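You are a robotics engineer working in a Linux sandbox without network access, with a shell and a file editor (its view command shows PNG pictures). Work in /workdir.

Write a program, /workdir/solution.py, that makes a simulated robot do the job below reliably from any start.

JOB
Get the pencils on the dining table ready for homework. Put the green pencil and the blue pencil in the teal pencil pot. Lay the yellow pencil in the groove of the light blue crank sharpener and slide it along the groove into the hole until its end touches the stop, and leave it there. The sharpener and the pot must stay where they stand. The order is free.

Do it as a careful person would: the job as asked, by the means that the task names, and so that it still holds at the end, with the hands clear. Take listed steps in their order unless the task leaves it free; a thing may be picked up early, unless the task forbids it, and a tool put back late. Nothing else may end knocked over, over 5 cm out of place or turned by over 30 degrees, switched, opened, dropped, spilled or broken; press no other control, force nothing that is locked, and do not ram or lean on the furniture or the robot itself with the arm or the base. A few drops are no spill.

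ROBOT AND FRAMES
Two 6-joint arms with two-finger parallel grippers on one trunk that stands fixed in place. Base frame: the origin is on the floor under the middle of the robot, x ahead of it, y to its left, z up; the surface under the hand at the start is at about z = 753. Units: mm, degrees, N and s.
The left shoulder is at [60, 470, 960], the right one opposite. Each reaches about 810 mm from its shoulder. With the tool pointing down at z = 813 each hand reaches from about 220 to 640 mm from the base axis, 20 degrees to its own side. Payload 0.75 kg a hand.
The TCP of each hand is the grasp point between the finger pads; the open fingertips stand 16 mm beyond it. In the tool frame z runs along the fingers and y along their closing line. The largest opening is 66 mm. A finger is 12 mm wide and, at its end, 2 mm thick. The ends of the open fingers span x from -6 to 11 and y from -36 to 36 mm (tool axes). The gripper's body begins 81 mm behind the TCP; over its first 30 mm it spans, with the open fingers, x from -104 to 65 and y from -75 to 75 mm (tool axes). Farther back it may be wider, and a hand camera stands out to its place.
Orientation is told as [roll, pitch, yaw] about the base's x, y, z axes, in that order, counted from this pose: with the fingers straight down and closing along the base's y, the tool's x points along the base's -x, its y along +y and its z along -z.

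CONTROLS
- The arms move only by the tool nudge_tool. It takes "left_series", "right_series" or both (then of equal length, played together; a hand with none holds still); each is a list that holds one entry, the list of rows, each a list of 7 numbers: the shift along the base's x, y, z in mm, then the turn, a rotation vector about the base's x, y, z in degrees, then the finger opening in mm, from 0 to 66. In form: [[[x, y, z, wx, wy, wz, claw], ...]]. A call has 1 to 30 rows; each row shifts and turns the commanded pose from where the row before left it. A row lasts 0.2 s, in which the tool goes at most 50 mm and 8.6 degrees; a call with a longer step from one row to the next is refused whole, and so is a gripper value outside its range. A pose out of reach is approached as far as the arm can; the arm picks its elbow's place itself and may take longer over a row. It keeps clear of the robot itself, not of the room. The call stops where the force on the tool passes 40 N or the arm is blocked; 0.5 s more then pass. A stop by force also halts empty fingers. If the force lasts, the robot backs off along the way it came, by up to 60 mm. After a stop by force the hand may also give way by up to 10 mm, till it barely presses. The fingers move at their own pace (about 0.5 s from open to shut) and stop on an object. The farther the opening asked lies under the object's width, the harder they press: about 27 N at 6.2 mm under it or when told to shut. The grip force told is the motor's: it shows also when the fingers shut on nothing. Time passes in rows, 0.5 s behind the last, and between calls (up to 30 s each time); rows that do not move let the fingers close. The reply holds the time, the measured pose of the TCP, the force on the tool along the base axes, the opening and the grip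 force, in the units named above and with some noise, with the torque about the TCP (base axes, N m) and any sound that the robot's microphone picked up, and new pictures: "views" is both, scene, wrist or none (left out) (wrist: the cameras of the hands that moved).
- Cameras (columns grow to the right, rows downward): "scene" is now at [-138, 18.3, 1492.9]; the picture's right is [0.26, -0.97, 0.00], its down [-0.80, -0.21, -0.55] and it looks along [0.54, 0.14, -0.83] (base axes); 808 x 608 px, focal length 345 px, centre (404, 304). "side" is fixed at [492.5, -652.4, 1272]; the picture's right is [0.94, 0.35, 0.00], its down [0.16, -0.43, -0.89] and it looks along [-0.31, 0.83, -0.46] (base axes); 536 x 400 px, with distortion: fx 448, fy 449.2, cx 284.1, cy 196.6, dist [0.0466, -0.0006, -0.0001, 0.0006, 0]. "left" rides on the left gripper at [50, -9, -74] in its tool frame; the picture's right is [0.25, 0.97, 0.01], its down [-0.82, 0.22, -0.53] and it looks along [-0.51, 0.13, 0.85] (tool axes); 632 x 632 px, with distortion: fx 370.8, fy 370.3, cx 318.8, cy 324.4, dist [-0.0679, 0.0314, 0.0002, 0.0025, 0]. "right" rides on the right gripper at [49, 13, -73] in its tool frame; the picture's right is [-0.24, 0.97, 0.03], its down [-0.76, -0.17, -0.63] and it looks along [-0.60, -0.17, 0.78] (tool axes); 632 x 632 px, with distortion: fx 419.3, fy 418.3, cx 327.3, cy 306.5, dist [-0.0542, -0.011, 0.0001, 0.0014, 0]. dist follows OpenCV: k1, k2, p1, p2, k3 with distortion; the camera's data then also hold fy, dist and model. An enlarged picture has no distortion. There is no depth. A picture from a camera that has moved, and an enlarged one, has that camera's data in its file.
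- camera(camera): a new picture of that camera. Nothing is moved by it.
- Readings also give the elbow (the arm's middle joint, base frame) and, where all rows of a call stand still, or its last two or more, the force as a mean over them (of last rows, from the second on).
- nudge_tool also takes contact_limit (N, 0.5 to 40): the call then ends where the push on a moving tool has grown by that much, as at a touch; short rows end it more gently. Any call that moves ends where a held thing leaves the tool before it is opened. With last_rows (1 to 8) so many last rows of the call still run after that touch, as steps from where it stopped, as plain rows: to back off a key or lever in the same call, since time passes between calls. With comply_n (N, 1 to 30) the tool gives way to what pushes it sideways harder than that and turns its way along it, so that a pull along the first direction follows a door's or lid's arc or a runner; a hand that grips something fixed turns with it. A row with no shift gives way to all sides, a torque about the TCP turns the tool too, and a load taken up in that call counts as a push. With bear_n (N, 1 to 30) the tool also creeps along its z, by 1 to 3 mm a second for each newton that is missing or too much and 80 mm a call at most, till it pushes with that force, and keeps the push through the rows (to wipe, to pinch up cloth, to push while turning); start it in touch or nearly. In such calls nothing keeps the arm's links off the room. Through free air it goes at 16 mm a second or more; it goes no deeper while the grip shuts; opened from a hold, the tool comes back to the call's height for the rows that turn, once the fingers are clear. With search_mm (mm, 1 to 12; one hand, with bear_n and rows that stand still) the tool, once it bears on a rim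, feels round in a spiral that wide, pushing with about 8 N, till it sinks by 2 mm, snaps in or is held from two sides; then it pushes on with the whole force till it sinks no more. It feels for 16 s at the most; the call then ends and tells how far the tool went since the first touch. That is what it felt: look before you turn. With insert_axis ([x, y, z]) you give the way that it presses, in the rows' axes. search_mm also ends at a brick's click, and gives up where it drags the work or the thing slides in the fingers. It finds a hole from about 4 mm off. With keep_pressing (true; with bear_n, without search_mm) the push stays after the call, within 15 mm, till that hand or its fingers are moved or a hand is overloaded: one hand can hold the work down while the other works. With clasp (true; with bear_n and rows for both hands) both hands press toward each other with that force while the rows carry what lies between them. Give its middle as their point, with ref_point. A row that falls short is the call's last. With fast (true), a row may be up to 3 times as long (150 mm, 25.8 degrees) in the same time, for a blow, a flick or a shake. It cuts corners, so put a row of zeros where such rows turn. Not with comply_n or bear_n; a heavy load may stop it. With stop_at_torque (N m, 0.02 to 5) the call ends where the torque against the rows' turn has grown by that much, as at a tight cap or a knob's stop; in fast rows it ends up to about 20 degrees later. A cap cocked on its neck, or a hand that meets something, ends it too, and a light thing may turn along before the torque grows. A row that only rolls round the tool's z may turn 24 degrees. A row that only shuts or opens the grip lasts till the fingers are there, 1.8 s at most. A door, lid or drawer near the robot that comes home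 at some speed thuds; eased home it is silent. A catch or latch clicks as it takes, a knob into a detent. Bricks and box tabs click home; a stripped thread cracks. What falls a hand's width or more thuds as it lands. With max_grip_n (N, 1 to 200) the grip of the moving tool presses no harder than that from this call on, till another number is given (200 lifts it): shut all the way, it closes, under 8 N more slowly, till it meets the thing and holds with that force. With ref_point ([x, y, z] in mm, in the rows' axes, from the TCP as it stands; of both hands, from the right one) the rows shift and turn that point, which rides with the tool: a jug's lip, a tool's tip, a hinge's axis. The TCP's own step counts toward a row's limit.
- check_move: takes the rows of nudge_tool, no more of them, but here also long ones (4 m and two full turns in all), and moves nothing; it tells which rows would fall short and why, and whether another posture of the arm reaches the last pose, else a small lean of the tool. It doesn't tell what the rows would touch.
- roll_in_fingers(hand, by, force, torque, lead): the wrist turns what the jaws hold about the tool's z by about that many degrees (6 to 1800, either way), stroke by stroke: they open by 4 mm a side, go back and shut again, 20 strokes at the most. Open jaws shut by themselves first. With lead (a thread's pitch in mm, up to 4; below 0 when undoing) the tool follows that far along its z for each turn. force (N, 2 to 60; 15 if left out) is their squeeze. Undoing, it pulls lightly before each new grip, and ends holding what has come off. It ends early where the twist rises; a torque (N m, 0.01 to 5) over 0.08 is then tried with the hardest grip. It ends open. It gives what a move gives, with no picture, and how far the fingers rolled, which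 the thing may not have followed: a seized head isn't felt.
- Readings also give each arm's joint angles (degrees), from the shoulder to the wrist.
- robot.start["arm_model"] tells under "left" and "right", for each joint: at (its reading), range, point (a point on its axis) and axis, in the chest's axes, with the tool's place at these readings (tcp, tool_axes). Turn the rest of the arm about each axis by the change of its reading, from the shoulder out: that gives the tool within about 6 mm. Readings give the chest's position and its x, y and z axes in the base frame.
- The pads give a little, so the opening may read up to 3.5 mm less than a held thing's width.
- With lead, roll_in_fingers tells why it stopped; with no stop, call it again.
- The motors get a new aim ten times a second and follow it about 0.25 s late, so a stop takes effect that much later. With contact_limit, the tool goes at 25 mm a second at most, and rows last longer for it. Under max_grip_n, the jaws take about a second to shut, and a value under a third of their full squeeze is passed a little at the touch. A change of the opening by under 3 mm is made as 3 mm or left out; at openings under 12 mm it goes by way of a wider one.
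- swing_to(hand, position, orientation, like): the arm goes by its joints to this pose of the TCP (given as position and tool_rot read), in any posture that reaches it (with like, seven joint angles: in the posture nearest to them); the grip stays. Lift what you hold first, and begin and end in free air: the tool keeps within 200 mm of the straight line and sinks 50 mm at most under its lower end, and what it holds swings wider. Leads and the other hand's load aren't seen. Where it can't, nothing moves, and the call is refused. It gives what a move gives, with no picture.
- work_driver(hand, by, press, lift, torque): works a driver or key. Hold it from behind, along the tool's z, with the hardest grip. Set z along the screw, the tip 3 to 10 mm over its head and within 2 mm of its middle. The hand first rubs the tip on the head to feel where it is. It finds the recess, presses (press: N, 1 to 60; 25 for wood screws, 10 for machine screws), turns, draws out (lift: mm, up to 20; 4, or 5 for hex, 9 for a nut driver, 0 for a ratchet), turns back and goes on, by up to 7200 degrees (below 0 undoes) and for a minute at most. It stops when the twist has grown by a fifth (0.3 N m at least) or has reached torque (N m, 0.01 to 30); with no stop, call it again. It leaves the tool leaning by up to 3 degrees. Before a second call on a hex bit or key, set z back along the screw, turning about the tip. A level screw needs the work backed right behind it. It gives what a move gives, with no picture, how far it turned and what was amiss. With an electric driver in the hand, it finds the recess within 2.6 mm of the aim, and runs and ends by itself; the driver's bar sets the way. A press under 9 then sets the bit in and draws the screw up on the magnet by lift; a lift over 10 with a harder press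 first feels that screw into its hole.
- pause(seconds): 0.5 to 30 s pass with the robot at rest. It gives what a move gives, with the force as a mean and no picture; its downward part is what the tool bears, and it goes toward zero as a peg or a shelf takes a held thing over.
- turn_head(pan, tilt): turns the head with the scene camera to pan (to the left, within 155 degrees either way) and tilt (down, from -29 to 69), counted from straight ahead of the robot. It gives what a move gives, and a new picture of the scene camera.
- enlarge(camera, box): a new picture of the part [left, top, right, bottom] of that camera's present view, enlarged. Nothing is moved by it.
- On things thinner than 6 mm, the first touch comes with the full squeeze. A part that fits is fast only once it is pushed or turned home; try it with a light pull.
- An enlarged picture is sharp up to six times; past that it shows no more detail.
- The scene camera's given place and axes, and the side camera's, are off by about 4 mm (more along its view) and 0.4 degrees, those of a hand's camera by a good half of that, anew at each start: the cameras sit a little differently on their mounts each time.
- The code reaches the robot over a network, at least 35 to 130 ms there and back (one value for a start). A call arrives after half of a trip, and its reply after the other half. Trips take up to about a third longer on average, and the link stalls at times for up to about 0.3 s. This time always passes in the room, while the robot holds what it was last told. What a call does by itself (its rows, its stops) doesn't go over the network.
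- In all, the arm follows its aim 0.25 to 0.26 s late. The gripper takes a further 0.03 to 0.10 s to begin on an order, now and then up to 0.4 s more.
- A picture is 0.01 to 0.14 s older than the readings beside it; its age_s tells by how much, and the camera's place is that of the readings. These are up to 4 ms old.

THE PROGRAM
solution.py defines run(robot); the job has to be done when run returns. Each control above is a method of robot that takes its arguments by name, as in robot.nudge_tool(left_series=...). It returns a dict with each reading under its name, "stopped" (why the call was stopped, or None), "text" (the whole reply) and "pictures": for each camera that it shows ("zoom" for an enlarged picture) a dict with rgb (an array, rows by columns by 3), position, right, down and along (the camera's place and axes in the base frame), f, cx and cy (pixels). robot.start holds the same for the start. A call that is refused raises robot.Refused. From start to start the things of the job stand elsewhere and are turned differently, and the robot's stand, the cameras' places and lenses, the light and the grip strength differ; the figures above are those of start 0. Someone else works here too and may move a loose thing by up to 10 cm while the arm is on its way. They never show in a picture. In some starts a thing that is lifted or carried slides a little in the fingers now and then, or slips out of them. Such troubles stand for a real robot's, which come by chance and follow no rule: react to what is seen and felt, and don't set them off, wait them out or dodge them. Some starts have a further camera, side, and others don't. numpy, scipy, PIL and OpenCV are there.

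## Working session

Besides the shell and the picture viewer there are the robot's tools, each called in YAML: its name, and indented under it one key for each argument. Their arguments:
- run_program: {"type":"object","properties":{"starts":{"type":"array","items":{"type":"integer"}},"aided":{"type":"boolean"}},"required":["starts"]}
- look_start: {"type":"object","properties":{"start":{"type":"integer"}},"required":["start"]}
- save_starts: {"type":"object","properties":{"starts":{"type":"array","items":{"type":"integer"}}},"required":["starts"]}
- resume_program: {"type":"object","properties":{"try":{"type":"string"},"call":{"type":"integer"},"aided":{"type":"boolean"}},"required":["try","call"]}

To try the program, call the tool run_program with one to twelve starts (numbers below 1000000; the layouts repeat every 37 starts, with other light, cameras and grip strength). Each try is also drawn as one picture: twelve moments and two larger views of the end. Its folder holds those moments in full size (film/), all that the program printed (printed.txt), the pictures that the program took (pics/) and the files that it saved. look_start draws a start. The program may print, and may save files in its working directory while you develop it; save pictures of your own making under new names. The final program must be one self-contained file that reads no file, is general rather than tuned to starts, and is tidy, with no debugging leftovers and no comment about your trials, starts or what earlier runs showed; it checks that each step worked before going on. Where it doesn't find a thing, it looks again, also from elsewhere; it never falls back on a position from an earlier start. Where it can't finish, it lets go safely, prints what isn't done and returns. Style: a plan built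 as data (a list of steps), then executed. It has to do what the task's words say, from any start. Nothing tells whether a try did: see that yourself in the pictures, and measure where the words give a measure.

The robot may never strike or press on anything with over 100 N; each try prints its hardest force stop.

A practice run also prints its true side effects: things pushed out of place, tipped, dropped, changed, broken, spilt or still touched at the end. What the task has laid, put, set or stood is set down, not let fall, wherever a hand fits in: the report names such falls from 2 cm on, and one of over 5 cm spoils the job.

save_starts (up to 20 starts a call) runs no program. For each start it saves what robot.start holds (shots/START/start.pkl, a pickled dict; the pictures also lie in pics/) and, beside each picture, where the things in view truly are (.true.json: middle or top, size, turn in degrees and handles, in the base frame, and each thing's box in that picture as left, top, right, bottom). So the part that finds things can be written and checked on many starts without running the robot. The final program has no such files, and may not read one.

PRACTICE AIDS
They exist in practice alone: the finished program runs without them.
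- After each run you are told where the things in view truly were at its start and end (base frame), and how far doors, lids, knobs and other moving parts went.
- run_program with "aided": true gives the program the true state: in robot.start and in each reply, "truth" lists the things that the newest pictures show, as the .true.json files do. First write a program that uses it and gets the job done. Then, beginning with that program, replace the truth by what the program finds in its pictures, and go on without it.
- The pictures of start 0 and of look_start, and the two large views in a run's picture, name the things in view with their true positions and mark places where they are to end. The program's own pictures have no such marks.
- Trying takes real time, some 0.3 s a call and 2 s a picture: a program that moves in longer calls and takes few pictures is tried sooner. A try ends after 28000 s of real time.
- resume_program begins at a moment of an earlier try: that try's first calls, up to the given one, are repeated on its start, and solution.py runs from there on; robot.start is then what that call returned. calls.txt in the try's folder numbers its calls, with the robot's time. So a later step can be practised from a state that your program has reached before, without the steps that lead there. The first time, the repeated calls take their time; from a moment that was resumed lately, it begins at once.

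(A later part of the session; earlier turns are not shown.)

```bash
cd /workdir && cat src/e_world.py
```

```text
# ---------------------------------------------------------------------------- the estimate

WORK_LOW, WORK_HIGH = np.array([190.0, -400.0]), np.array([720.0, 460.0])
ROUGH_TABLE_HEIGHT = 750.0

# What a thing rides on ("table", "sharpener", "pot" or a hand), a pose in that frame near
# which it is estimated, and how far along the thing's x that pose lies from its origin.
Seat = namedtuple("Seat", "on near pivot")
Sighting = namedtuple("Sighting", "name match")


def in_work_area(points):
    return bool(((points[..., :2] > WORK_LOW) & (points[..., :2] < WORK_HIGH)).all())


class World:
    """A Kalman filter over the table's height, the things' poses and sizes, and the robot's errors."""

    LOCAL_ERROR = np.array([0.5] * 3 + [0.15] * 3)
    ARM_ERROR = [0.7, 0.8, 0.8, 2, 3, 3] + [6] * 3 + [0.4] * 3 + [1.5] * 3      # joints, base, tool
    SETTLING_IN_FINGERS, SLIDE_IN_FINGERS = [1, 0.5, 1, 0, 1.5, 2], [8, 0.3, 2, 0, 20, 2]
    PLAUSIBLE, IF_MOVED, IF_FALSE = 30.0, 20.0, 40.0

    def __init__(self, arms):
        self.arms, self.seats, self.corner = arms, {}, None
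        spreads = {"table": [15], ("mount", "scene"): [4, 4, 6, 0.4, 0.4, 0.4]}
        for side in SIDES:
            spreads.update({("arm", side): self.ARM_ERROR, ("local", side): self.LOCAL_ERROR,
                            ("mount", side): [1.8, 1.8, 2.6, 0.2, 0.2, 0.2]})
        spreads.update({name: [0] * 6 + [0.012] for name in SHAPES})
        ends = np.cumsum([len(spread) for spread in spreads.values()])
        self.slots = {key: np.arange(end - len(spread), end) for (key, spread), end in zip(spreads.items(), ends)}
        self.x, self.P = np.zeros(ends[-1]), np.diag(np.concatenate(list(spreads.values())) ** 2)
        self.looked_from = {side: arm.reading for side, arm in arms.items()}
        self.votes = dict.fromkeys(PENCILS, 0.0)

    # Poses under a state x, the present estimate by default.

    def _part(self, key, x):
        return (self.x if x is None else x)[self.slots[key]]

    def _arm_error(self, side, x=None):
        error = self._part(("arm", side), x)
        return error[:6], error[6:12] + self._part(("local", side), x), error[12:]

    def tool(self, side, q, x=None):
        """Where the tool truly is when the joints read q."""
        joints, twist, offset = self._arm_error(side, x)
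        pose = self.arms[side].kin.pose(q + joints)
        return Pose(pose.out(offset) + twist[:3], rot(twist[3:]) @ pose.R)

    def joints_for(self, side, tool):
        joints, twist, offset = self._arm_error(side)
        pose = Pose(tool.p - twist[:3], rot(-twist[3:]) @ tool.R) @ Pose(-offset)
        return self.arms[side].kin.joints(pose) - joints

    def seated(self, name, x=None):
        seat = self.seats[name]
        return seat.near.nudged(self._part(name, x)) @ Pose([-seat.pivot, 0, 0])

    def pose(self, name, x=None):
        if name == "table":
            return Pose(UP * (ROUGH_TABLE_HEIGHT + self._part("table", x)))
        if name in SIDES:
            return self.tool(name, self.arms[name].q, x)
        return self.pose(self.seats[name].on, x) @ self.seated(name, x)

    def scale(self, name, x=None):
        return 1 + self._part(name, x)[6] if name in SHAPES else 1.0

    def camera(self, source, picture, x=None):
        given = picture.given.nudged(self._part(("mount", source), x))
        if source == "scene":
            return given
        return self.pose(source, x) @ self.arms[source].reading.inverse() @ given

    def rides_on(self, name):
        return self.seats[name].on if name in self.seats else None

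    def doubt(self, name):
        return np.sqrt(np.diag(self.P)[self.slots[name][:3]].max())

    def groove_floor(self):
        return SHARPENER.FLOOR * self.scale("sharpener")

    def over_table(self, points):
        """How far inside the table's near and right edges the points are."""
        return self.corner.into(points)[..., :2].min(-1)

    # Changes.

    def seat(self, name, on, pose, spread, pivot=0.0):
        """Start a thing's estimate anew, from its pose in the frame that it rides on."""
        slots = self.slots[name][:6]
        self.seats = {**self.seats, name: Seat(on, pose @ Pose([pivot, 0, 0]), pivot)}
        self.x, self.P = self.x.copy(), self.P.copy()
        self.x[slots], self.P[slots], self.P[:, slots] = 0, 0, 0
        self.loosen(name, spread)

    def hand_over(self, name, on, spread):
        self.seat(name, on, self.pose(on).inverse() @ self.pose(name), spread)

    def take(self, name, side):
        """The fingers have shut on a pencil, which centres it and lines it up between them."""
        pose = self.pose(side).inverse() @ self.pose(name)
        pivot = (Fingers.END - pose.p) @ pose.R[:, 0]
        direction, across = unit(pose.R[:, 0] * [1, 0, 1]), LEFT * np.sign(pose.R[1, 1])
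        gripped = Pose(pose.out(AHEAD * pivot) * [1, 0, 1], np.stack([direction, across, np.cross(direction, across)], -1))
        self.seat(name, side, gripped @ Pose(-AHEAD * pivot), self.SETTLING_IN_FINGERS, pivot)

    def loosen(self, name, spread):
        slots = self.slots[name][:6]
        self.P = self.P.copy()
        self.P[slots, slots] += np.square(spread)

    def forget(self, name):
        self.seats = {key: seat for key, seat in self.seats.items() if key != name}

    def _fade_local_error(self, side):
        """The part of an arm's error that its model misses holds only near where it was seen."""
        now, then = self.arms[side].reading, self.looked_from[side]
        away = np.hypot(norm(now.p - then.p) / 120, norm(rotvec(now.R @ then.R.T)) / 30)
        kept, slots = min(np.exp(-away ** 2 / 2), 0.97), self.slots["local", side]
        self.x[slots] *= kept
        self.P[slots] *= kept
        self.P[:, slots] *= kept
        self.P[slots, slots] += (1 - kept ** 2) * self.LOCAL_ERROR ** 2
        self.looked_from[side] = now

    def _weigh(self, source, picture, sightings, moved=()):
        """How badly the sightings fit, and the estimate that they would lead to."""
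        kept = self.x, self.P, self.seats
        if not sightings:
            return 0.0, kept
        over_table = self.pose("table").inverse() @ self.camera(source, picture)
        for name, match in sightings:
            if name in moved and self.rides_on(name) in SIDES:
                self.loosen(name, self.SLIDE_IN_FINGERS)
            elif name in moved:
                self.seat(name, "table", match.standing(over_table), 30 * SHAPES[name].FREE)

        def misfit(x):
            eye = self.camera(source, picture, x).inverse()
            return np.concatenate([match.misfit(eye @ self.pose(name, x), self.scale(name, x))
                                   for name, match in sightings])

        frames = {"table", source} | {s.name for s in sightings} | {self.rides_on(s.name) for s in sightings}
        slots = [i for key, slots in self.slots.items() if key in frames or key[1] in frames
                 for i in slots if self.P[i, i] > 0]
        x = self.x
        for _ in range(5):
            now = misfit(x)
            slope = np.zeros((len(now), len(x)))
            slope[:, slots] = np.transpose([(misfit(x + step) - now) / 1e-4 for step in 1e-4 * np.eye(len(x))[slots]])
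            surprise = slope @ (x - self.x) - now
            P = np.linalg.solve(np.eye(len(x)) + self.P @ slope.T @ slope, self.P)
            change = P @ slope.T @ surprise
            x, last = self.x + change, x
            if np.abs(x - last).max() < 0.3:
                break
        result = surprise @ (surprise - slope @ change), (x, (P + P.T) / 2, self.seats)
        self.x, self.P, self.seats = kept
        return result

    def _absorb(self, source, picture, sightings, moved):
        """Take in the sightings; where they clash, a thing was moved or a sighting is false."""
        cost, estimate = self._weigh(source, picture, sightings, moved)
        while cost > self.PLAUSIBLE:
            options = [(self.IF_FALSE, [s for s in sightings if s is not one], moved) for one in sightings]
            options += [(self.IF_MOVED + 10 * (name in SOLIDS), sightings, moved | {name})
                        for name, _ in sightings if name not in moved and self.rides_on(name) in ("table", *SIDES)]
            results = [self._weigh(source, picture, *option[1:]) for option in options]
            best = int(np.argmin([option[0] + result[0] for option, result in zip(options, results)]))
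            if options[best][0] + results[best][0] > cost:
                break
            (_, sightings, moved), (cost, estimate) = options[best], results[best]
        self.x, self.P, self.seats = estimate
        return dict(sightings)

    # Looking.

    def _apparent(self, name, eye):
        """The pose in the camera at which the shape, at its listed size, looks like the thing."""
        seen = eye @ self.pose(name)
        return Pose(seen.p / self.scale(name), seen.R)

    def _match_solid(self, picture, camera, name, taken, search):
        shape, stiffness = SOLIDS[name], np.array([0.03] * 3 + [0.3] * 3)
        if name in self.seats:
            for seen in best_overlaps(picture, shape, [self._apparent(name, camera.inverse())], taken):
                match = EdgeMatch(picture, shape, seen, (14, 7, 4, 3), stiffness)
                if match.good:
                    return match
        if not search:
            return None
        camera = self.pose("table").inverse() @ camera
        cool = cv2.morphologyEx((coolness(picture.rgb) > 0.12).astype(np.uint8), cv2.MORPH_OPEN, np.ones((15, 15)))
        if taken is not None:
            cool[widened(picture.silhouette(*taken))] = 0
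        _, _, stats, middles = cv2.connectedComponentsWithStats(cool)
        for i in np.argsort(-stats[1:, cv2.CC_STAT_AREA])[:6] + 1:
            place = on_level(camera, picture.ray(middles[i]), shape.MIDDLE[2])
            if in_work_area(place):
                poses = [camera.inverse() @ Pose(place, rot(UP * yaw)) @ Pose(-shape.MIDDLE) for yaw in shape.YAWS]
                matches = [EdgeMatch(picture, shape, seen, (20, 12, 7, 4, 3), stiffness)
                           for seen in best_overlaps(picture, shape, poses, taken)[:5]]
                matches = [match for match in matches if match.good]
                if matches:
                    return max(matches, key=lambda match: len(match.points))
        return None

    def _match_pencil(self, picture, camera, name, solids, fingers):
        shape, on, robot = PENCILS[name], self.rides_on(name), is_robot(picture.rgb)
        behind = (coolness(picture.rgb) > 0.15) & (sum(widened(solid) for solid in solids) > 0)
        if on in (None, "table"):
            streaks = find_streaks(picture, shape, solids, (robot & fingers) | behind, robot | behind)
            return self._longest_lying(streaks, self.pose("table").inverse() @ camera)
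        in_hand, seen = on in SIDES, camera.inverse() @ self.pose(name)
        rays = unit(seen.out(shape.axis(30)))
        for streak in find_streaks(picture, shape, solids, robot & fingers & in_hand, (robot | behind) & in_hand):
            if norm(rays[:, None] - streak.sides[0]).min(0).max() * norm(seen.p) < (35 if in_hand else 15):
                return streak
        return None

    @staticmethod
    def _longest_lying(streaks, camera):
        """The longest streak that would be as thick as a pencil if it lay on the table."""
        longest, best = 22.0, None
        for streak in streaks:
            ends, thickness = streak.lying(camera)
            length = norm(ends[1] - ends[0])
            if 4.5 < thickness < 11 and longest < length < 1.25 * streak.shape.painted and in_work_area(ends):
                longest, best = length, streak
        return best

    def silhouettes(self, picture, camera):
        return [picture.silhouette(shape, self._apparent(name, camera.inverse()))
                for name, shape in SOLIDS.items() if name in self.seats]

    def see(self, source, picture, search=()):
        """Update the estimate from a picture, searching all of it for some things; give what it shows."""
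        sightings, taken, solids, fingers = [], None, [], False
        if source in SIDES:
            self._fade_local_error(source)
        camera = self.camera(source, picture)
        if source in SIDES:
            shape, seen = Fingers(self.arms[source].width), camera.inverse() @ self.pose(source)
            fingers = widened(picture.silhouette(shape, seen), 41)
            match = EdgeMatch(picture, shape, seen, (35, 15, 6, 3), np.array([0.03] * 3 + [3] * 3))
            if match.good and self.arms[source].width > 45:
                sightings.append(Sighting(source, match))
        for name, shape in SOLIDS.items():
            if name in self.seats or name in search:
                match = self._match_solid(picture, camera, name, taken, name in search)
                if match:
                    sightings.append(Sighting(name, match))
                if match or name in self.seats:
                    taken = shape, match.seen if match else self._apparent(name, camera.inverse())
                    solids.append(picture.silhouette(*taken))
        for name in PENCILS:
            if self.rides_on(name) != "pot" and (name in self.seats or name in search):
                streak = self._match_pencil(picture, camera, name, solids, fingers)
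                if streak:
                    sightings.append(Sighting(name, streak))
        seats = self.seats
        matches = self._absorb(source, picture, sightings, set(SHAPES) - set(seats))
        for name in PENCILS:
            if name in matches and self.rides_on(name) == "table":
                self.votes[name] *= self.seats[name] is seats.get(name)
                self._vote_on_point(name, matches[name], camera)
        return matches

    def _vote_on_point(self, name, streak, camera):
        """Turn a pencil's estimate round when most of the evidence has its point at the other end."""
        direction = self.pose(name).R[:, 0] @ camera.R
        self.votes[name] += streak.pointing() * np.sign((streak.ends[1] - streak.ends[0]) @ direction)
        if self.votes[name] < 0:
            self.votes[name] *= -1
            self.seat(name, "table", self.seated(name) @ Pose(AHEAD * PENCILS[name].painted, rot(UP * 180)),
                      5 * Pencil.FREE)

    def find_table_corner(self, picture):
        """The frame at the table's near right corner, with x away from the robot."""
        x, y = np.arange(200, 620, 2.0), np.arange(-420, 300, 2.0)
        plane = self.pose("table").out(np.stack(grid(x, y, [0]), -1))
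        top = picture.sample(picture.pixel(self.camera("scene", picture).into(plane)).reshape(len(x), len(y), 2))
        usual = np.median(top[coolness(top) < -0.2], 0)
        wood = (norm(unit(top) - unit(usual)) < 0.14) & (top.sum(-1) > 0.6 * usual.sum())
        wood = cv2.morphologyEx(wood.astype(np.uint8), cv2.MORPH_OPEN, np.ones((7, 7))) > 0
        columns = (y > -100) & wood.any(0)
        if columns.sum() < 50:
            raise Trouble("the table's near edge is not in view")
        (slope, offset), _ = straight_line(y[columns], x[wood.argmax(0)][columns], 4.0)
        edge = Pose([offset, 0, 0], rot(-UP * np.degrees(np.arctan(slope))))
        side = edge.into(np.stack([x, y[wood.argmax(1)], 0 * x], -1))[wood.any(1)]
        side = side[(side[:, 0] > 15) & (side[:, 0] < 150)]
        if len(side) < 10:
            raise Trouble("the table's right edge is not in view")
        self.corner = edge @ Pose([0, np.median(side[:, 1]), 0])

    def find_in_groove(self, name, source, picture):
        """Seat a pencil that is not yet found in the groove, if the picture shows it there."""
        if name in self.seats:
            return
        along_groove = Pose([SHARPENER.MOUTH, 0, self.groove_floor() + Pencil.LIES_AT])
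        self.seat(name, "sharpener", along_groove, [25, 1.5, 0.2, 0, 0.2, 1.5], PENCILS[name].MIDDLE[0])
        if name not in self.see(source, picture) or abs(self.seated(name).out(PENCILS[name].MIDDLE)[1]) > 6:
            self.forget(name)

    def find_in_pot(self, name, source, picture):
        """Seat a pencil that is not yet found in the pot, if some way of leaning in it explains the picture."""
        if name in self.seats:
            return
        shape, pot, camera = PENCILS[name], self.pose("pot"), self.camera(source, picture)
        lean, foot_turn, foot_out = grid(np.arange(0, 360, 3), np.arange(100, 261, 10), [0.3, 0.65, 1])
        feet = heading(lean + foot_turn) * (foot_out * (POT.FOOT - POT.WALL - 3))[:, None] + UP * (POT.FLOOR + 2)
        ways = unit(heading(lean) * (POT.RIM - POT.WALL - 4) + UP * POT.HEIGHT - feet)
        along = np.arange(4, shape.length, 3.0)
        points = feet[:, None] + ways[:, None] * along[:, None]
        seen, eye = camera.inverse() @ pot, pot.into(camera.p)
        mask = paint_mask(picture, shape, self.silhouettes(picture, camera)).astype(np.float32)
        mask = cv2.GaussianBlur(mask, (0, 0), 1.5 * picture.focal[0] / norm(seen.p))
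        paint = picture.sample(picture.pixel(seen.out(points)), mask)
        at_rim = points + (eye - points) * (POT.HEIGHT - points[..., 2:]) / (eye[2] - points[..., 2:])
        shown = (points[..., 2] > POT.HEIGHT) | (norm(at_rim[..., :2]) < POT.RIM - POT.WALL)
        lit = shown & (points[..., 2] > POT.HEIGHT - 35) & (along < shape.painted - 3)
        hits, misses = (paint * shown).sum(1), ((paint < 0.3) & lit).sum(1)
        best = np.argmax(hits - 0.5 * misses)
        if hits[best] > 4 and misses[best] < 0.4 * lit[best].sum():
            self.seat(name, "pot", pose_along(feet[best], ways[best]), np.zeros(6))
```

```bash
cd /workdir && cat src/f_planner.py
```

```text
# ---------------------------------------------------------------------------- grasps and paths

PLATFORM = (-300, -700, 0), (200, 700, 792)
CHAIR = (200, -500, -300), (900, -15, 300)             # beside the table, from its near right corner
TIP_GAP = 0.2

# Where a pencil is to go: frames of its held end on a thing, each with a cost, how far over
# them the descent starts, and the holds (end, mm from it, cost) and finger pitches that suit.
Goal = namedtuple("Goal", "on places costs descent holds pitches")
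# A way to pick a pencil up: grip is the tool's pose in the held end's frame, way points up from it.
Grasp = namedtuple("Grasp", "side end grip opening way")


def tool_axes(pitch, roll=0.0):
    """Fingers down across a level x, their tips pitched toward it."""
    return turned(AHEAD, roll) @ turned(-LEFT, pitch) @ np.diag([1.0, -1.0, -1.0])


def grip_pose(along, pitch, roll, skew, opening):
    """The tool astride a lying pencil, with its lowest corner just over the table."""
    corner = (np.abs(np.sin(np.radians(pitch))) * (Fingers.FRONT - Fingers.BACK)
              + np.abs(np.sin(np.radians(roll))) * opening) / 2
    between_tips = np.multiply.outer(along, AHEAD) + np.multiply.outer(corner + TIP_GAP - Pencil.LIES_AT, UP)
    return Pose(between_tips, turned(UP, skew) @ tool_axes(pitch, roll)) @ Pose(-Fingers.END)


def room_cost(room):
    return np.where(room < 0, np.inf, 4 * np.maximum(1 - room / 8, 0) ** 2)


def cheapest(costs, further_cost):
    """The least total and its index; further_cost is asked only where it could matter."""
    best = np.inf, None
    for index in np.argsort(costs):
        if costs[index] >= best[0] - 0.2:
            break
        total = costs[index] + further_cost(index)
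        if total < best[0]:
            best = total, index
    return best


class Planner:
    """Chooses grasps, places and paths that are in easy reach and clear of everything."""

    def __init__(self, world):
        self.world = world

    def strain(self, side, tool):
        return self.world.arms[side].kin.strain(self.world.joints_for(side, tool))

    def distance(self, points, apart_from):
        """From the points to the nearest thing other than the table top."""
        world = self.world
        found = [box_distance(points, *PLATFORM),
                 box_distance((world.pose("table") @ world.corner).into(points), *CHAIR)]
        found += [SHAPES[name].distance(world.pose(name).into(points) / world.scale(name))
                  for name in world.seats if name != apart_from]
        return np.min(found, 0)

    def room(self, tools, opening, name=None, held=None, over_table=False):
        """The room to spare round the hand at each pose, and round a pencil whose end's frame is held."""
        points = Fingers(opening).points()
        slack = np.minimum(1 + 0.06 * norm(points - Fingers.END), 10)
        if held is not None:
            points = np.vstack([points, held.out(PENCILS[name].axis(20))])
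            slack = np.r_[slack, np.full(20, Pencil.RADIUS - 1.5)]
        points = tools.out(points)
        distance = self.distance(points, name)
        if over_table:
            distance = np.minimum(distance, self.world.pose("table").into(points)[..., 2])
        return (distance - slack).min(-1)

    # Goals.

    def pot_goal(self, name):
        turn, lean, ahead, aside = grid(np.arange(0, 360, 15), [9, 18], [4, 11], [-11, 0, 11])
        down = unit(heading(turn) * np.tan(np.radians(lean))[:, None] - UP)
        feet = heading(turn) * ahead[:, None] + heading(turn + 90) * aside[:, None] + UP * (POT.FLOOR + 2)
        return Goal("pot", pose_along(feet - down * PENCILS[name].length, down), (18 - lean) / 20, POT.HEIGHT + 12,
                    [("point", 23, 0), ("tail", 12, 1), ("tail", 22, 1.2)], [0, 12, 24, 34])

    def groove_goal(self, name):
        gaps = np.arange(9.0, 26, 3)
        along = (SHARPENER.FACE * self.world.scale("sharpener") - gaps
                 - PENCILS[name].length * self.world.scale(name))
        tails = np.outer(along, AHEAD) + UP * (self.world.groove_floor() + Pencil.LIES_AT)
        return Goal("sharpener", pose_along(tails, AHEAD + 0 * tails), np.abs(gaps - 18) / 10, 32,
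                    [("tail", 12, 0), ("tail", 8, 0.6), ("tail", 19, 0.6)], [-15, -5, 5, 15, 25, 35])

    def table_goal(self, name, next_goal):
        """Free places on the table, near the pencil, where it can be picked up for the next goal."""
        world, shape = self.world, PENCILS[name]
        x, y, yaw = grid(np.arange(260, 540, 25), np.arange(-240, 340, 25), np.arange(0, 360, 30))
        lying = pose_along(np.stack([x, y, 0 * x + Pencil.LIES_AT], -1), heading(yaw)) @ Pose(-AHEAD * shape.length / 2)
        points = (world.pose("table") @ lying).out(shape.axis(8))
        free = (world.over_table(points).min(-1) > 35) & (self.distance(points, name).min(-1) > 25)
        lying, points = lying[free], points[free]
        end, along, _ = next_goal.holds[0]
        grip = grip_pose(along, 15.0, 0.0, 0.0, LET_GO)
        tools = world.pose("table") @ lying @ shape.ends[end] @ grip
        costs = np.min([self.strain(side, tools) + self.best_place(side, name, grip, next_goal)[0]
                        for side in SIDES], 0)
        costs += norm(points - world.pose(name).out(shape.axis(8))).mean(-1) / 60
        best = np.argsort(costs)[:400]
        costs = np.minimum(costs[best] + room_cost(self.room(tools[best], LET_GO, name) - 6), 100)
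        holds = [(end, along, abs(along - 30) / 40) for end in shape.ends for along in (14, 30, 48)]
        return Goal("table", lying[best], costs, 32, holds, [0, 18, 35])

    # Choices.

    def best_place(self, side, name, grip, goal, end="tail"):
        """The cost and the frame of the best of a goal's places for a pencil held with this grip."""
        places = goal.places @ PENCILS[name].ends[end] if goal.on == "table" else goal.places
        tools = self.world.pose(goal.on) @ places @ grip
        costs = goal.costs + self.strain(side, tools) + 0.3 * self.strain(side, tools.shifted(UP * goal.descent))

        def crowding(index):
            way_down = tools[index].shifted(np.linspace(0 * UP, UP * goal.descent, 8))
            return room_cost(self.room(way_down, LET_GO, name, grip.inverse()).min())

        cost, index = cheapest(costs, crowding)
        return cost, None if index is None else places[index]

    def best_grasp(self, name, goal, sides=SIDES):
        """The best way to pick a pencil up for a goal, or None."""
        world, shape, pencil = self.world, PENCILS[name], self.world.pose(name)
        from_pot = (pencil.out(shape.axis(14)) - world.pose("pot").p) * [1, 1, 0]
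        from_pot = from_pot[norm(from_pot).argmin()]
        way = UP + 0.15 * unit(from_pot) * (norm(from_pot) < POT.RIM + 15)
        pitch, roll, skew, opening = grid(goal.pitches, [0, -10, 10], [0, -10, 10, -20, 20], [LET_GO, 14])
        plain = (np.abs(pitch - np.median(goal.pitches)) / 40 + np.abs(roll) / 4 + (skew / 10) ** 2
                 + (LET_GO - opening) / 8 + np.where((np.abs(skew) > 10) & (opening < LET_GO), np.inf, 0))
        options = list(itertools.product(sides, goal.holds))
        costs = [plain + cost + self.strain(side, pencil @ shape.ends[end] @ grip_pose(along, pitch, roll, skew, opening))
                 for side, (end, along, cost) in options]

        def grasp(index):
            (side, (end, along, _)), i = options[index // len(pitch)], index % len(pitch)
            return Grasp(side, end, grip_pose(along, pitch[i], roll[i], skew[i], opening[i]), opening[i], way)

        @functools.lru_cache(maxsize=None)
        def placing(option, pitch, roll):
            side, (end, along, _) = options[option]
            grip = grip_pose(along, pitch, roll, 0.0, 0.0)
            return grip.inverse(), self.best_place(side, name, grip, goal, end)[0]

        def further_cost(index):
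            _, end, grip, opened, _ = grasp(index)
            held, cost = placing(index // len(pitch), pitch[index % len(pitch)], roll[index % len(pitch)])
            way_up = (pencil @ shape.ends[end] @ grip).shifted(np.outer([0, 20, 45], way))
            return cost + room_cost(self.room(way_up, opened, name, held).min()) if cost < np.inf else cost

        _, index = cheapest(np.concatenate(costs), further_cost)
        return None if index is None else grasp(index)

    def line(self, side, start, shift):
        shares = np.linspace(0, 1, int(norm(shift) / 25) + 2)
        return [self.world.joints_for(side, start.shifted(share * shift)) for share in shares]

    def route(self, side, target, opening, name=None):
        """Joint waypoints to a tool pose: up, across at the lowest level with room, and down."""
        world, best = self.world, (-np.inf, None)
        start, held = world.pose(side), world.seated(name) if name else None
        for level in min(start.p[2], target.p[2]) + np.array([0, 25, 50, 80, 120, 160, 200, 250, 300]):
            waypoints = [*self.line(side, start, UP * max(level - start.p[2], 0)),
                         *self.line(side, target, UP * max(level - target.p[2], 0))[::-1]]
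            path = np.vstack([np.linspace(a, b, int(np.abs((b - a) * [4, 4, 3, 2, 2, 1]).max() / 5) + 2)
                              for a, b in zip(waypoints, waypoints[1:])])
            tools = world.tool(side, path)
            room = self.room(tools, opening, name, held, over_table=True)
            wanted = 14.0
            for end in (0, -1):
                away = norm((tools.p - tools.p[end])[:, :2]) + norm(rotvec(tools.R @ tools.R[end].T))
                wanted = np.minimum(wanted, min(room[end], 3) - 2 + 0.15 * away)
            spare = (room - wanted).min()
            if spare >= 0:
                return waypoints
            best = max(best, (spare, waypoints), key=lambda pair: pair[0])
        if best[0] < -8:
            raise Trouble(f"the {side} hand has no clear way")
        return best[1]
```

```bash
cd /workdir && cat src/g_worker.py src/h_plan.py; cat dev/record.py dev/hook.py
```

```text
# ---------------------------------------------------------------------------- actions

class Worker:
    """The looks, moves and checks that the steps of the plan are made of."""

    HEAD_VIEWS = [(0, 53), (20, 45), (-20, 62)]
    LOOKOUTS = [(350, 140, 0), (430, 60, 0), (480, 200, 0), (440, 120, 70), (330, 40, -40)]    # x, y outward, turn
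    PARKED = np.array([250.0, 450.0, 1060.0])
    MIRROR = {"left": np.array([1, 1, 1]), "right": np.array([1, -1, 1])}
    PUSH_HEIGHT, PUSH_PITCH = 2.8, 10.0

    def __init__(self, robot):
        self.robot = robot
        self.arms = {side: Arm(robot, side) for side in SIDES}
        self.world = World(self.arms)
        self.planner = Planner(self.world)
        self.scene, self.parked, self.stopped_at = None, set(), {}
        for side in SIDES:
            self.world.see(side, Picture(robot.start["pictures"][side]))

    # Moving.

    def held_by(self, side):
        return next((name for name in PENCILS if self.world.rides_on(name) == side), None)

    def park(self, side):
        if side in self.parked:
            return
        arm, rest = self.arms[side], Pose(self.PARKED * self.MIRROR[side], FINGERS_DOWN)
        if self.world.corner is None:
            arm.follow([arm.kin.joints(rest)], 45)
        else:
            arm.follow(self.planner.route(side, rest, arm.width, self.held_by(side)), 45)
        self.parked.add(side)

    def travel(self, side, target, opening):
        self.park(SIDES[side == SIDES[0]])
        arm, name = self.arms[side], self.held_by(side)
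        waypoints = self.planner.route(side, target, max(opening, arm.width), name)
        self.parked.discard(side)
        arm.opening = opening
        arm.follow(waypoints, 25 if name else 40)

    def move_by(self, side, shift):
        self.arms[side].follow(self.planner.line(side, self.world.pose(side), shift), 12)

    def move_to(self, side, target):
        self.arms[side].follow([self.world.joints_for(side, target)], 8)

    def shift_to(self, side, target, point):
        """Shift the tool so that a point of it gets to where the target pose has it."""
        self.arms[side].shift(target.out(point) - self.world.pose(side).out(point))

    def lower_to(self, side, target, point):
        """The last millimetres down, until the point is there or a light touch holds it up."""
        unmet = 0.0
        for share in (0.6, 1, 1, 1, 1):
            miss = target.out(point) - self.world.pose(side).out(point)
            if miss[2] > -0.4 or unmet > 3:
                break
            self.arms[side].shift(miss * [1, 1, share])
            unmet += (self.world.pose(side).out(point) - target.out(point))[2] + (1 - share) * miss[2]
        if (self.world.pose(side).out(point) - target.out(point))[2] > 5:
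            raise Trouble(f"something holds the {side} hand up")

    # Looking.

    def zoom(self, points):
        pixels = self.scene.pixel(self.world.camera("scene", self.scene).into(points))
        box = np.clip([pixels.min(0), pixels.max(0)], 0, self.scene.size).ravel()
        return Picture(self.robot.enlarge(camera="scene", box=box.astype(int).tolist())["pictures"]["zoom"])

    def overview(self):
        return self.zoom(self.world.pose("table").out(np.stack(grid([200, 700], [-340, 380], [0, 100]), -1)))

    def close_up(self, name):
        middle = self.world.pose(name).out(SHAPES[name].MIDDLE)
        picture = self.zoom(middle + np.stack(grid([-130, 130], [-120, 120], [0]), -1))
        return picture, self.world.see("scene", picture)

    def look(self, side, *names, needed=True):
        """Look with a hand's camera and check that the named things are where they were."""
        before = {name: self.world.pose(name).out(SHAPES[name].MIDDLE) for name in names}
        seats = self.world.seats
        for _ in range(2):
            matches = self.world.see(side, self.arms[side].picture())
            missing = [name for name in names if name not in matches]
            if not (missing and needed):
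                break
        else:
            raise Trouble(f"the {side} camera does not show the {TITLES[missing[0]]}")
        for name in names:
            moved = norm(self.world.pose(name).out(SHAPES[name].MIDDLE) - before[name]) > 8
            if self.world.seats[name] is not seats[name] and (
                    moved or dot(self.world.seats[name].near.R[:, 0], seats[name].near.R[:, 0]) < 0.98):
                raise Trouble(f"the {TITLES[name]} is not where it was")
        return not missing

    def look_round(self, side, enough):
        """Look down on the table from one place after another until enough is known."""
        for x, y, turn in self.LOOKOUTS:
            mirror = self.MIRROR[side]
            target = self.world.pose("table") @ Pose(mirror * [x, y, 250], rot(UP * turn * mirror[1]) @ FINGERS_DOWN)
            if not enough():
                self.travel(side, target, WIDE_OPEN)
                picture = self.arms[side].picture()
                self.world.see(side, picture)
                for name in PENCILS:
                    self.world.find_in_pot(name, side, picture)
                    self.world.find_in_groove(name, side, picture)
                if not enough():
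                    self.world.see(side, picture, search=PENCILS)

    def survey(self):
        """Clear the hands away and find out anew where everything is."""
        world = self.world
        for side in SIDES:
            self.park(side)
        for pan, tilt in self.HEAD_VIEWS:
            if self.scene is None:
                self.scene = Picture(self.robot.turn_head(pan=pan, tilt=tilt)["pictures"]["scene"])
            for name in PENCILS:
                world.forget(name)
            overview = self.overview()
            found = world.see("scene", overview, search=SOLIDS)
            world.find_table_corner(overview)
            if all(name in found for name in SOLIDS):
                break
            self.scene = None
        else:
            raise Trouble("the pot and the sharpener are not both in view")
        picture, _ = self.close_up("pot")
        for name in PENCILS:
            world.find_in_pot(name, "scene", picture)
        picture, _ = self.close_up("sharpener")
        for name in PENCILS:
            world.find_in_groove(name, "scene", picture)
        world.see("scene", overview, search=PENCILS)
        for name in PENCILS:
            if world.rides_on(name) == "table":
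                self.close_up(name)

    def find(self, name):
        for side in SIDES:
            self.look_round(side, lambda: name in self.world.seats)
        if name not in self.world.seats:
            raise Trouble(f"the {TITLES[name]} is nowhere to be seen")

    # Handling pencils.

    def pick_up(self, name, goal, grasp):
        """Look at the pencil from above, come down astride it, shut the fingers and lift it."""
        world, shape, side, arm = self.world, PENCILS[name], grasp.side, self.arms[grasp.side]

        def astride(gap):
            return (world.pose(name) @ shape.ends[grasp.end] @ grasp.grip).shifted(gap * grasp.way)

        self.look_round(side, lambda: world.doubt(("mount", side)) < 1.3)
        facing = astride(0).R
        self.travel(side, Pose(world.pose(name).out(shape.MIDDLE), facing) @ Pose([15, 0, -185]), WIDE_OPEN)
        self.look(side, name)
        world.see("scene", self.overview(), search=SOLIDS)
        grasp = self.planner.best_grasp(name, goal, [side]) or grasp
        self.travel(side, astride(45), grasp.opening)
        self.look(side, name)
        self.move_to(side, astride(24))
        self.look(side, name, needed=False)
        self.shift_to(side, astride(11), Fingers.END)
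        self.look(side, name, needed=False)
        if self.planner.room(astride(0), grasp.opening, name) < -2:
            raise Trouble(f"the hand has no room at the {TITLES[name]}")
        self.lower_to(side, astride(0), Fingers.END)
        arm.set_fingers(SHUT)
        if not 2.5 < arm.width < 9:
            raise Trouble(f"the fingers missed the {TITLES[name]}")
        world.take(name, side)
        self.move_by(side, 32 * grasp.way)
        self.look(side, name)
        return side

    def put_down(self, name, goal, side):
        """Carry the held pencil over its place, lower it until it rests and let it go."""
        world, shape, arm = self.world, PENCILS[name], self.arms[side]
        end = "tail" if world.seated(name).R[0, 0] > 0 else "point"
        watched = [goal.on] if goal.on in SOLIDS else []

        def grip():
            return (world.seated(name) @ shape.ends[end]).inverse()

        def over(gap):
            return (world.pose(goal.on) @ place @ grip()).shifted(UP * gap)

        def middle():
            return world.seated(name).out(shape.MIDDLE)

        world.see("scene", self.overview(), search=SOLIDS)
        _, place = self.planner.best_place(side, name, grip(), goal, end)
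        if place is None:
            raise Trouble(f"the {TITLES[name]} has no place in reach")
        self.travel(side, over(goal.descent), SHUT)
        for thing in watched:
            self.close_up(thing)
        self.look(side, *watched, needed=False)
        for gap in np.arange(goal.descent - 12, 15, -28):
            self.move_to(side, over(gap))
            self.look(side, *watched, needed=False)
        self.shift_to(side, over(12), middle())
        self.look(side, *watched, needed=False)
        self.lower_to(side, over(0), middle())
        self.look(side, *watched, needed=False)
        arm.set_fingers(LET_GO)
        world.hand_over(name, goal.on, 3 * Pencil.FREE)
        self.move_by(side, -40 * world.pose(side).R[:, 2])

    def bring(self, name, goal):
        """Take a pencil to a goal, by way of a handier place on the table if it lies badly."""
        self.find(name)
        grasp = self.planner.best_grasp(name, goal)
        if grasp is None:
            goal = self.planner.table_goal(name, goal)
            grasp = self.planner.best_grasp(name, goal)
        if grasp is None:
            raise Trouble(f"no hand can get at the {TITLES[name]}")
        self.put_down(name, goal, self.pick_up(name, goal, grasp))

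    def stand_in_pot(self, name):
        self.bring(name, self.planner.pot_goal(name))

    def lay_in_groove(self, name):
        self.bring(name, self.planner.groove_goal(name))

    def slide_to_stop(self, name):
        """Push the pencil's tail with shut fingers, in short steps, until it goes no farther."""
        world, shape = self.world, PENCILS[name]
        tip = np.array([Fingers.FRONT, 0, Fingers.TIP])
        home = SHARPENER.STOP * world.scale("sharpener") - shape.length * world.scale(name)

        def pushing(x, rise=0.0):
            at = Pose([x, 0, world.groove_floor() + self.PUSH_HEIGHT + rise], tool_axes(self.PUSH_PITCH))
            return world.pose("sharpener") @ at @ Pose(-tip)

        def tail():
            return world.seated(name).p[0]

        def tip_at():
            at = world.pose("sharpener").into(world.pose(side).out(tip))
            return at - UP * (world.groove_floor() + self.PUSH_HEIGHT)

        side = min(SIDES, key=lambda side: self.planner.strain(side, pushing(home)))
        first = min(tail(), SHARPENER.MOUTH)
        self.travel(side, pushing(first - 38, 24), SHUT)
        self.look(side, "sharpener", name)
        self.move_to(side, pushing(first - 22, 7))
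        self.look(side, "sharpener", name)
        self.shift_to(side, pushing(first - 12, 1.5), tip)
        self.look(side, "sharpener", name)
        in_vain = 0.0
        for _ in range(40):
            at, before = tip_at(), tail()
            step = np.clip((home - before) / 2, 1.0, 6.0)
            if at[0] + step > SHARPENER.MOUTH - 1 > at[0] and (abs(at[1]) > 2 or abs(at[2]) > 2.2):
                raise Trouble("the fingertips are not in line with the groove")
            self.shift_to(side, pushing(at[0] + step), tip)
            world.loosen(name, [8, 1, 0, 0, 0, 1])
            world.loosen("sharpener", [0.5, 0.2, 0, 0, 0, 0.1])
            self.look(side, "sharpener", name)
            stuck = tail() - before < 0.3 and tip_at()[0] > tail() - 2.5
            in_vain = in_vain + step if stuck else 0.0
            if in_vain >= (1.9 if tail() > home - 3 else 9):
                break
        self.move_by(side, world.pose("sharpener").R @ [-28, 0, 14])
        world.loosen(name, [2, 1, 0, 0, 0, 1])
        self.look(side, "sharpener", name, needed=False)
        if not in_vain or tail() < home - 4:
            raise Trouble(f"the {TITLES[name]} sticks {home - tail():.0f} mm short of the stop")
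        self.stopped_at[name] = tail()

    def let_go(self):
        """Back the hands off whatever they are at, and lay down what they hold."""
        for side, arm in self.arms.items():
            name = self.held_by(side)
            if name and arm.width < 2.5:
                self.world.forget(name)
                name = None
            if side in self.parked:
                continue
            if name is None and arm.opening == SHUT and arm.width > 2.5:
                arm.set_fingers(min(arm.width + 10, WIDE_OPEN))
            self.move_by(side, UP * 30)
            if name:
                self.put_down(name, self.planner.table_goal(name, self.planner.pot_goal(name)), side)

    # Checks, by the last survey.

    def is_in_pot(self, name):
        return self.world.rides_on(name) == "pot"

    def is_in_groove(self, name):
        return self.world.rides_on(name) == "sharpener"

    def is_at_stop(self, name):
        return self.is_in_groove(name) and self.world.seated(name).p[0] > self.stopped_at.get(name, np.inf) - 3
# ---------------------------------------------------------------------------- the plan

Step = namedtuple("Step", "words pencil action check needs", defaults=[None])
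ROUNDS, TRIES = 3, 4


def build_plan():
    return [
        Step("put the green pencil in the pot", "green", Worker.stand_in_pot, Worker.is_in_pot),
        Step("put the blue pencil in the pot", "blue", Worker.stand_in_pot, Worker.is_in_pot),
        Step("lay the yellow pencil in the groove", "yellow", Worker.lay_in_groove, Worker.is_in_groove),
        Step("slide the yellow pencil to the stop", "yellow", Worker.slide_to_stop, Worker.is_at_stop,
             needs=Worker.is_in_groove),
    ]


def attempt(worker, action, *arguments):
    """Run an action; tell what troubled it, if anything did."""
    try:
        action(worker, *arguments)
        return True
    except (Trouble, worker.robot.Refused) as trouble:
        print(f"  {trouble}")
        return False


def take_stock(worker, troubled):
    """Free the hands and look over the table."""
    for _ in range(TRIES):
        troubled = (troubled and not attempt(worker, Worker.let_go)) or not attempt(worker, Worker.survey)
        if not troubled:
            break
    return not troubled


def execute(worker, plan):
    """Work at each step until its check holds; a step that won't come right waits for the next round."""
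    in_view = take_stock(worker, False)
    for _, step, _ in itertools.product(range(ROUNDS), plan, range(TRIES)):
        ready = step.needs is None or step.needs(worker, step.pencil)
        if in_view and ready and not step.check(worker, step.pencil):
            print(step.words)
            in_view = take_stock(worker, not attempt(worker, step.action, step.pencil))
    return [step for step in plan if not step.check(worker, step.pencil)]


def run(robot):
    left_over = execute(Worker(robot), build_plan())
    print("Not done: " + "; ".join(step.words for step in left_over) if left_over else "All done.")
import pickle, time, traceback
np.set_printoptions(precision=2, suppress=True, linewidth=200)
def _strip(r):
    r = dict(r)
    r["pictures"] = {c: {k: v for k, v in p.items() if k != "rgb"} for c, p in (r.get("pictures") or {}).items()}
    return r
class Recorder:
    def __init__(self, robot):
        self.robot, self.start = robot, robot.start
        self.log = [("start", {}, _strip(robot.start))]
        self.events = []
    def __getattr__(self, name):
        f = getattr(self.robot, name)
        if name == "Refused":
            return f
        def call(**kw):
            r = f(**kw)
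            self.log.append((name, kw, _strip(r)))
            return r
        return call
    def save(self):
        pickle.dump((self.log, self.events), open("log.pkl", "wb"))
_R = [None]; _W = [None]; _T = []
def _note(*a):
    _T.append("%d " % (len(_R[0].log) - 1) + " ".join(str(v) for v in a))
def _plain(seats):
    return {n: (s.on, s.near.p, s.near.R, s.pivot) for n, s in seats.items()}
def _snap(w):
    return dict(x=w.x.copy(), P=w.P.astype(np.float64), seats=_plain(w.seats), votes=dict(w.votes), lf={s: (p.p, p.R) for s, p in w.looked_from.items()},
                corner=None if w.corner is None else (w.corner.p, w.corner.R), arms={s: (a.reading.p, a.reading.R, a.q, a.width) for s, a in w.arms.items()})
def _state(w, side):
    t = w.pose(side); out = ["tipz %.1f" % (min(t.out([x, y * w.arms[side].width / 2, Fingers.TIP])[2] for x in (Fingers.BACK, Fingers.FRONT) for y in (-1, 1)) - w.pose("table").p[2]), "w %.1f" % w.arms[side].width]
    for n in w.seats:
        rel = w.pose(n).into(t.out(Fingers.END)); on = w.rides_on(n)
        if n in PENCILS and on == side:
            s = w.seated(n); out.append("%s in hand %s pitch %.1f yaw %.1f" % (n[0], rel.round(1), np.degrees(np.arcsin(s.R[2, 0])), np.degrees(np.arcsin(s.R[1, 0]))))
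            f = "sharpener" if n == "yellow" else "pot"; e = w.pose(f).into(w.pose(n).out(PENCILS[n].axis()))
            if norm(e[:, :2]).min() < 40: out.append("ends %s %s" % (e[0].round(1), e[1].round(1)))
        elif n in PENCILS and on == "table" and PENCILS[n].distance(rel) < 60: out.append("%s %s" % (n[0], rel.round(1)))
        elif n in PENCILS and on == "sharpener":
            out.append("tail %s tip %s sh %s" % (w.seated(n).p.round(2), w.pose("sharpener").into(t.out([Fingers.FRONT, 0, Fingers.TIP])).round(1), w.seated("sharpener").p[:2].round(1)))
    return " ".join(out)
_see = World.see
def see(self, source, picture, search=(), **kw):
    before = _snap(self); seats = self.seats; t = time.time()
    m = _see(self, source, picture, search, **kw)
    _R[0].events.append(dict(call=picture.call, source=source, search=list(search), kw=kw, before=before, after=_snap(self), found=list(m)))
    _note(" see", source, "".join(n[0].upper() if n in self.seats and self.seats[n] is not seats.get(n) else n[0] for n in m), _state(self, source) if source in SIDES else "")
    return m
World.see = see
_pinit = Picture.__init__
def _pi(self, data):
    _pinit(self, data); self.call = len(_R[0].log) - 1 if _R[0] else 0
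Picture.__init__ = _pi
def _wrap(name):
    f = getattr(Worker, name)
    def g(self, *a, **k):
        _W[0] = self
        extra = ["%s %s %s o%d" % (x.side, x.end, np.r_[x.grip.out(Fingers.END)[0], Rotation.from_matrix(x.grip.R @ np.diag([1, -1, -1])).as_euler('ZXY', degrees=True) * [1, 1, -1]].round(), x.opening) for x in a if isinstance(x, Grasp)]
        _note(name, *[x for x in a if isinstance(x, str)], *[x.on for x in a if isinstance(x, Goal)], *extra)
        try:
            r = f(self, *a, **k)
        except Trouble as e:
            _note("TROUBLE", e); raise
        if name == "lower_to": _note(" ->", _state(self.world, a[0]))
        if name == "survey": _note(" ->", {n: self.world.rides_on(n) for n in PENCILS})
        return r
    setattr(Worker, name, g)
for _n in "survey pick_up put_down lower_to slide_to_stop let_go".split(): _wrap(_n)
_shift = Arm.shift
def shift(self, by, *a):
    p = self.reading.p; _shift(self, by, *a); _note("  shift", by.round(1), (self.reading.p - p).round(1))
Arm.shift = shift
_run = run
def run(robot):
    _R[0] = Recorder(robot); t = time.time()
    try:
        _run(_R[0])
    except Exception:
        traceback.print_exc()
    _R[0].save(); open("trace.txt", "w").write("\n".join(_T) + "\nreal %.0f s\n" % (time.time() - t))
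```

```bash
cd /workdir && cat ed.py rv.py off.py t14.py mont.py; ls runs runs/010_start3
```

```text
def sub(f,a,b):
    import glob
    f=glob.glob('/workdir/src/'+f+'_*.py')[0] if len(f)==1 else f
    s=open(f).read();assert s.count(a)==1,(f,a,s.count(a));open(f,'w').write(s.replace(a,b))
def between(f,a,z,b):
    import glob
    f=glob.glob('/workdir/src/'+f+'_*.py')[0] if len(f)==1 else f
    s=open(f).read();assert s.count(a)==1,(f,a,s.count(a));i=s.index(a);j=s.index(z,i) if z else len(s);open(f,'w').write(s[:i]+b+s[j:])
# review: python3 rv.py RUN call [call...]   (-r: redo the match with the present code)
from off import *
def restore(W,A,s):
    W.x,W.P,W.votes=s['x'].copy(),s['P'].copy(),dict(s['votes'])
    W.seats={n:Seat(o,Pose(p,R),pv) for n,(o,p,R,pv) in s['seats'].items()};W.looked_from={k:Pose(*v) for k,v in s['lf'].items()}
    W.corner=None if s['corner'] is None else Pose(*s['corner'])
    for k,(p,R,q,w) in s['arms'].items(): A[k].reading,A[k].q,A[k].width=Pose(p,R),q,w
def event(d,call,which=0,key='before'):
    log,ev=load(d);A=fake_arms(log);W=World(A);e=[e for e in ev if e['call']==call][which];restore(W,A,e[key])
    return W,e,pic(d,log,call,'zoom' if e['source']=='scene' else e['source']),log
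if __name__=='__main__':
    a=sys.argv[1:];size=500;ims=[]
    if a[0].startswith('-'): size=int(a.pop(0)[1:])
    for c in a:
        if '_' in c: d='runs/'+c;continue
        W,e,p,log=event(d,int(c),-1);m=W.see(e['source'],p,e['search'],**e['kw'])
        print(c,e['source'],e['found'],list(m),errors(W,truth_at(log,int(c))))
        im=overlay(W,e['source'],p,m);cv2.putText(im,c,(5,25),0,1,(255,255,255),2);ims.append(im)
    mont(ims,min(len(ims),max(1600//size,2)),size,size)
import pickle, cv2, numpy as np, time, sys, types
from core import *
import core
from mont import mont
np.set_printoptions(precision=2, suppress=True, linewidth=200)
def load(d):
    log, events = pickle.load(open(d + '/log.pkl', 'rb'))
    return log, events
def pic(d, log, i, cam=None):
    ps = log[i][2]['pictures']; cam = cam or next(iter(ps))
    import glob
    fs = sorted(glob.glob(f'{d}/pics/*_{cam}.png'), key=lambda f: int(f.split('/')[-1].split('_')[0]))
    k = sum(cam in l[2]['pictures'] for l in log[i:])
    return Picture({**ps[cam], 'rgb': cv2.imread(fs[-k])[..., ::-1]})
def fake_arms(log):
    rb = types.SimpleNamespace(start=log[0][2])
    return {s: Arm(rb, s) for s in SIDES}
def truth_at(log, i):
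    out = []
    for j in list(range(i, -1, -1)) + list(range(i, len(log))):
        T = log[j][2].get('truth') or []
        for t in T:
            same = [o for o in out if o['name'] == t['name']]
            if not same or (t['name'] == 'coloured pencil' and len(same) < 2 and (any(same[0] is u for u in T) or (sum(u['name'] == t['name'] for u in T) == 2 and t is max((u for u in T if u['name'] == t['name']), key=lambda u: norm(np.subtract(u['centre'], same[0]['centre'])))))): out.append(t)
    return out
def overlay(world, source, picture, matches, k=1):
    im = np.ascontiguousarray(picture.rgb[..., ::-1].clip(0, 255).astype(np.uint8))
    im = cv2.resize(im, None, fx=k, fy=k)
    cam = world.camera(source, picture)
    P = lambda p: tuple(int(v) for v in np.clip(((p + .5) * k - .5) * 16, -1e6, 1e6))
    for n in world.seats:
        seen = cam.inverse() @ world.pose(n)
        if n in SOLIDS:
            for p in picture.pixel(seen.out(SOLIDS[n].outline(seen.inverse().p).points * world.scale(n))): cv2.circle(im, P(p), 16, (255, 0, 255), -1, 16, 4)
        else:
            s = PENCILS[n]; pts = picture.pixel(seen.out(np.array([[0, 0, 0], [s.painted, 0, 0], [s.length, 0, 0]]) * world.scale(n)))
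            cv2.line(im, P(pts[0]), P(pts[2]), (255, 0, 255), 1, 16, 4)
            for p in pts: cv2.circle(im, P(p), 40, (255, 255, 255), 1, 16, 4)
    for n, m in matches.items():
        if isinstance(m, EdgeMatch):
            for p in m.pixels: cv2.circle(im, P(p), 20, (0, 255, 0), -1, 16, 4)
        else:
            for a, b in picture.pixel(m.sides): cv2.line(im, P(a), P(b), (255, 255, 0), 1, 16, 4)
            for p, o in zip(picture.pixel(m.ends), m.open): cv2.circle(im, P(p), 40, (0, 255, 0) if o else (0, 0, 255), -1, 16, 4)
    return im
TN = {'pot': 'pencil pot', 'sharpener': 'crank pencil sharpener', 'yellow': 'pencil', 'green': 'coloured pencil', 'blue': 'coloured pencil'}
def errors(world, truth):
    out = []
    for n in world.seats:
        p = world.pose(n); c = p.p if n in SOLIDS else p.out([PENCILS[n].length / 2, 0, 0])
        ts = [t for t in truth if t['name'] == TN[n]]
        if not ts: continue
        t = min(ts, key=lambda t: norm(np.array(t['centre']) - c))
        tc = np.array(t['centre']); 
        if n in SOLIDS: tc[2] = t['foot_top_z'][0]
        if norm(c - tc) > 40 and n in('green','blue') and len(ts)<2: continue
        dy = (yaw_of(p.R[:, 0]) - t['yaw'] - (90 if n == 'sharpener' else 0) + 180) % 360 - 180
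        out.append('%s(%s%s)' % (n[0], ' '.join('%.1f' % v for v in c - tc), '' if n == 'pot' else ' |%.1f' % dy))
    return ' '.join(out)
if __name__ == '__main__':
  for d in sys.argv[1:]:
    log, _ = load(d); A = fake_arms(log); W = World(A); ims = []; nz = 0
    for i, (name, kw, r) in enumerate(log):
        if 'left_position' in r:
            for a in A.values(): a._read(r)
        if not r['pictures'] or name in ('start', 'turn_head'): continue
        p = pic(d, log, i); src = 'scene' if name == 'enlarge' else next(iter(r['pictures']))
        t = time.time(); m = W.see(src, p, search=nz == 0)
        if nz == 0: W.find_table_corner(p); print(d, 'corner', W.corner.p, yaw_of(W.corner.R[:, 0]))
        nz += 1
        print(i, src, '%.1fs' % (time.time() - t), ''.join(k[0] for k in m), errors(W, truth_at(log, i)))
        im = overlay(W, src, p, m); cv2.putText(im, str(i), (5, 25), 0, 1, (255, 255, 255), 2); ims.append(im); cv2.imwrite(f'my/o{i}.png', im)
    mont(ims, 4, 500, 420)
from off import *
import json
def world_for(s):
    st=pickle.load(open(f'shots/{s}/start.pkl','rb'));A=fake_arms([(0,0,st)]);W=World(A);th={}
    for c in st['pictures']:
        for t in json.load(open(f'shots/{s}/pics/000_{c}.true.json'))['things']: th[(t['name'],tuple(t.get('centre',t.get('top'))))]=t
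    cols=['green','blue']
    for t in th.values():
        if t['name']=='pencil pot': W.x[0]=t['foot_top_z'][0]-750;W.seat('pot','table',Pose(np.r_[t['centre'][:2],0]),0)
        if t['name'].startswith('crank'): W.seat('sharpener','table',Pose(np.r_[t['centre'][:2],0],rot(UP*(t['yaw']+90))),0)
        if t['name'].endswith('pencil'):
            n='yellow' if t['name']=='pencil' else cols.pop();W.seat(n,'table',Pose(np.r_[t['centre'][:2],3.3],rot(UP*t['yaw']))@Pose(-PENCILS[n].MIDDLE),0)
    s=W.pose('sharpener').p;W.corner=Pose([s[0]-190,s[1]-410,0])
    return W
def desc(g):
    if g is None: return 'None'
    e=Rotation.from_matrix(g.grip.R@np.diag([1,-1,-1])).as_euler('ZXY',degrees=True)
    return '%s %s %d sk%d r%d p%d o%d'%(g.side[0],g.end,round(g.grip.out(Fingers.END)[0]),round(e[0]),round(e[1]),round(-e[2]),g.opening)
if __name__=='__main__':
  for s in range(20):
    W=world_for(s);P=Planner(W);o=[]
    for n in PENCILS:
        if n not in W.seats: continue
        t=time.time();goal=P.groove_goal(n) if n=='yellow' else P.pot_goal(n);g=P.best_grasp(n,goal);d=desc(g)
        if g is None: d+=' -> '+desc(P.best_grasp(n,P.table_goal(n,goal)))
        o.append('%s: %s %.1fs'%(n[0],d,time.time()-t))
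    print(s,' | '.join(o))
import cv2,numpy as np,sys,glob
def mont(fs,cols,W,H,out='my/m.png'):
    ims=[]
    for f in fs:
        i=cv2.imread(f) if isinstance(f,str) else f
        s=min(W/i.shape[1],H/i.shape[0]);i=cv2.resize(i,(int(i.shape[1]*s),int(i.shape[0]*s)),interpolation=cv2.INTER_AREA)
        o=np.zeros((H,W,3),np.uint8);o[:i.shape[0],:i.shape[1]]=i
        if isinstance(f,str): cv2.putText(o,f.split('/')[-1][:-4],(3,14),0,.5,(255,255,255),1)
        ims.append(o)
    while len(ims)%cols: ims.append(ims[0]*0)
    cv2.imwrite(out,np.vstack([np.hstack(ims[i:i+cols]) for i in range(0,len(ims),cols)]))
if __name__=='__main__': mont(sys.argv[4:],*map(int,sys.argv[1:4]))
runs:
002_start0
003_start0
004_start0
005_start1
005_start2
005_start3
006_start3
007_start3
008_start4
008_start5
008_start6
008_start7
009_start0
009_start1
009_start11
009_start12
009_start2
009_start3
009_start5
009_start9
010_start3

runs/010_start3:
calls.txt
film
film.png
log.pkl
pics
printed.txt
solution.py
trace.txt
```

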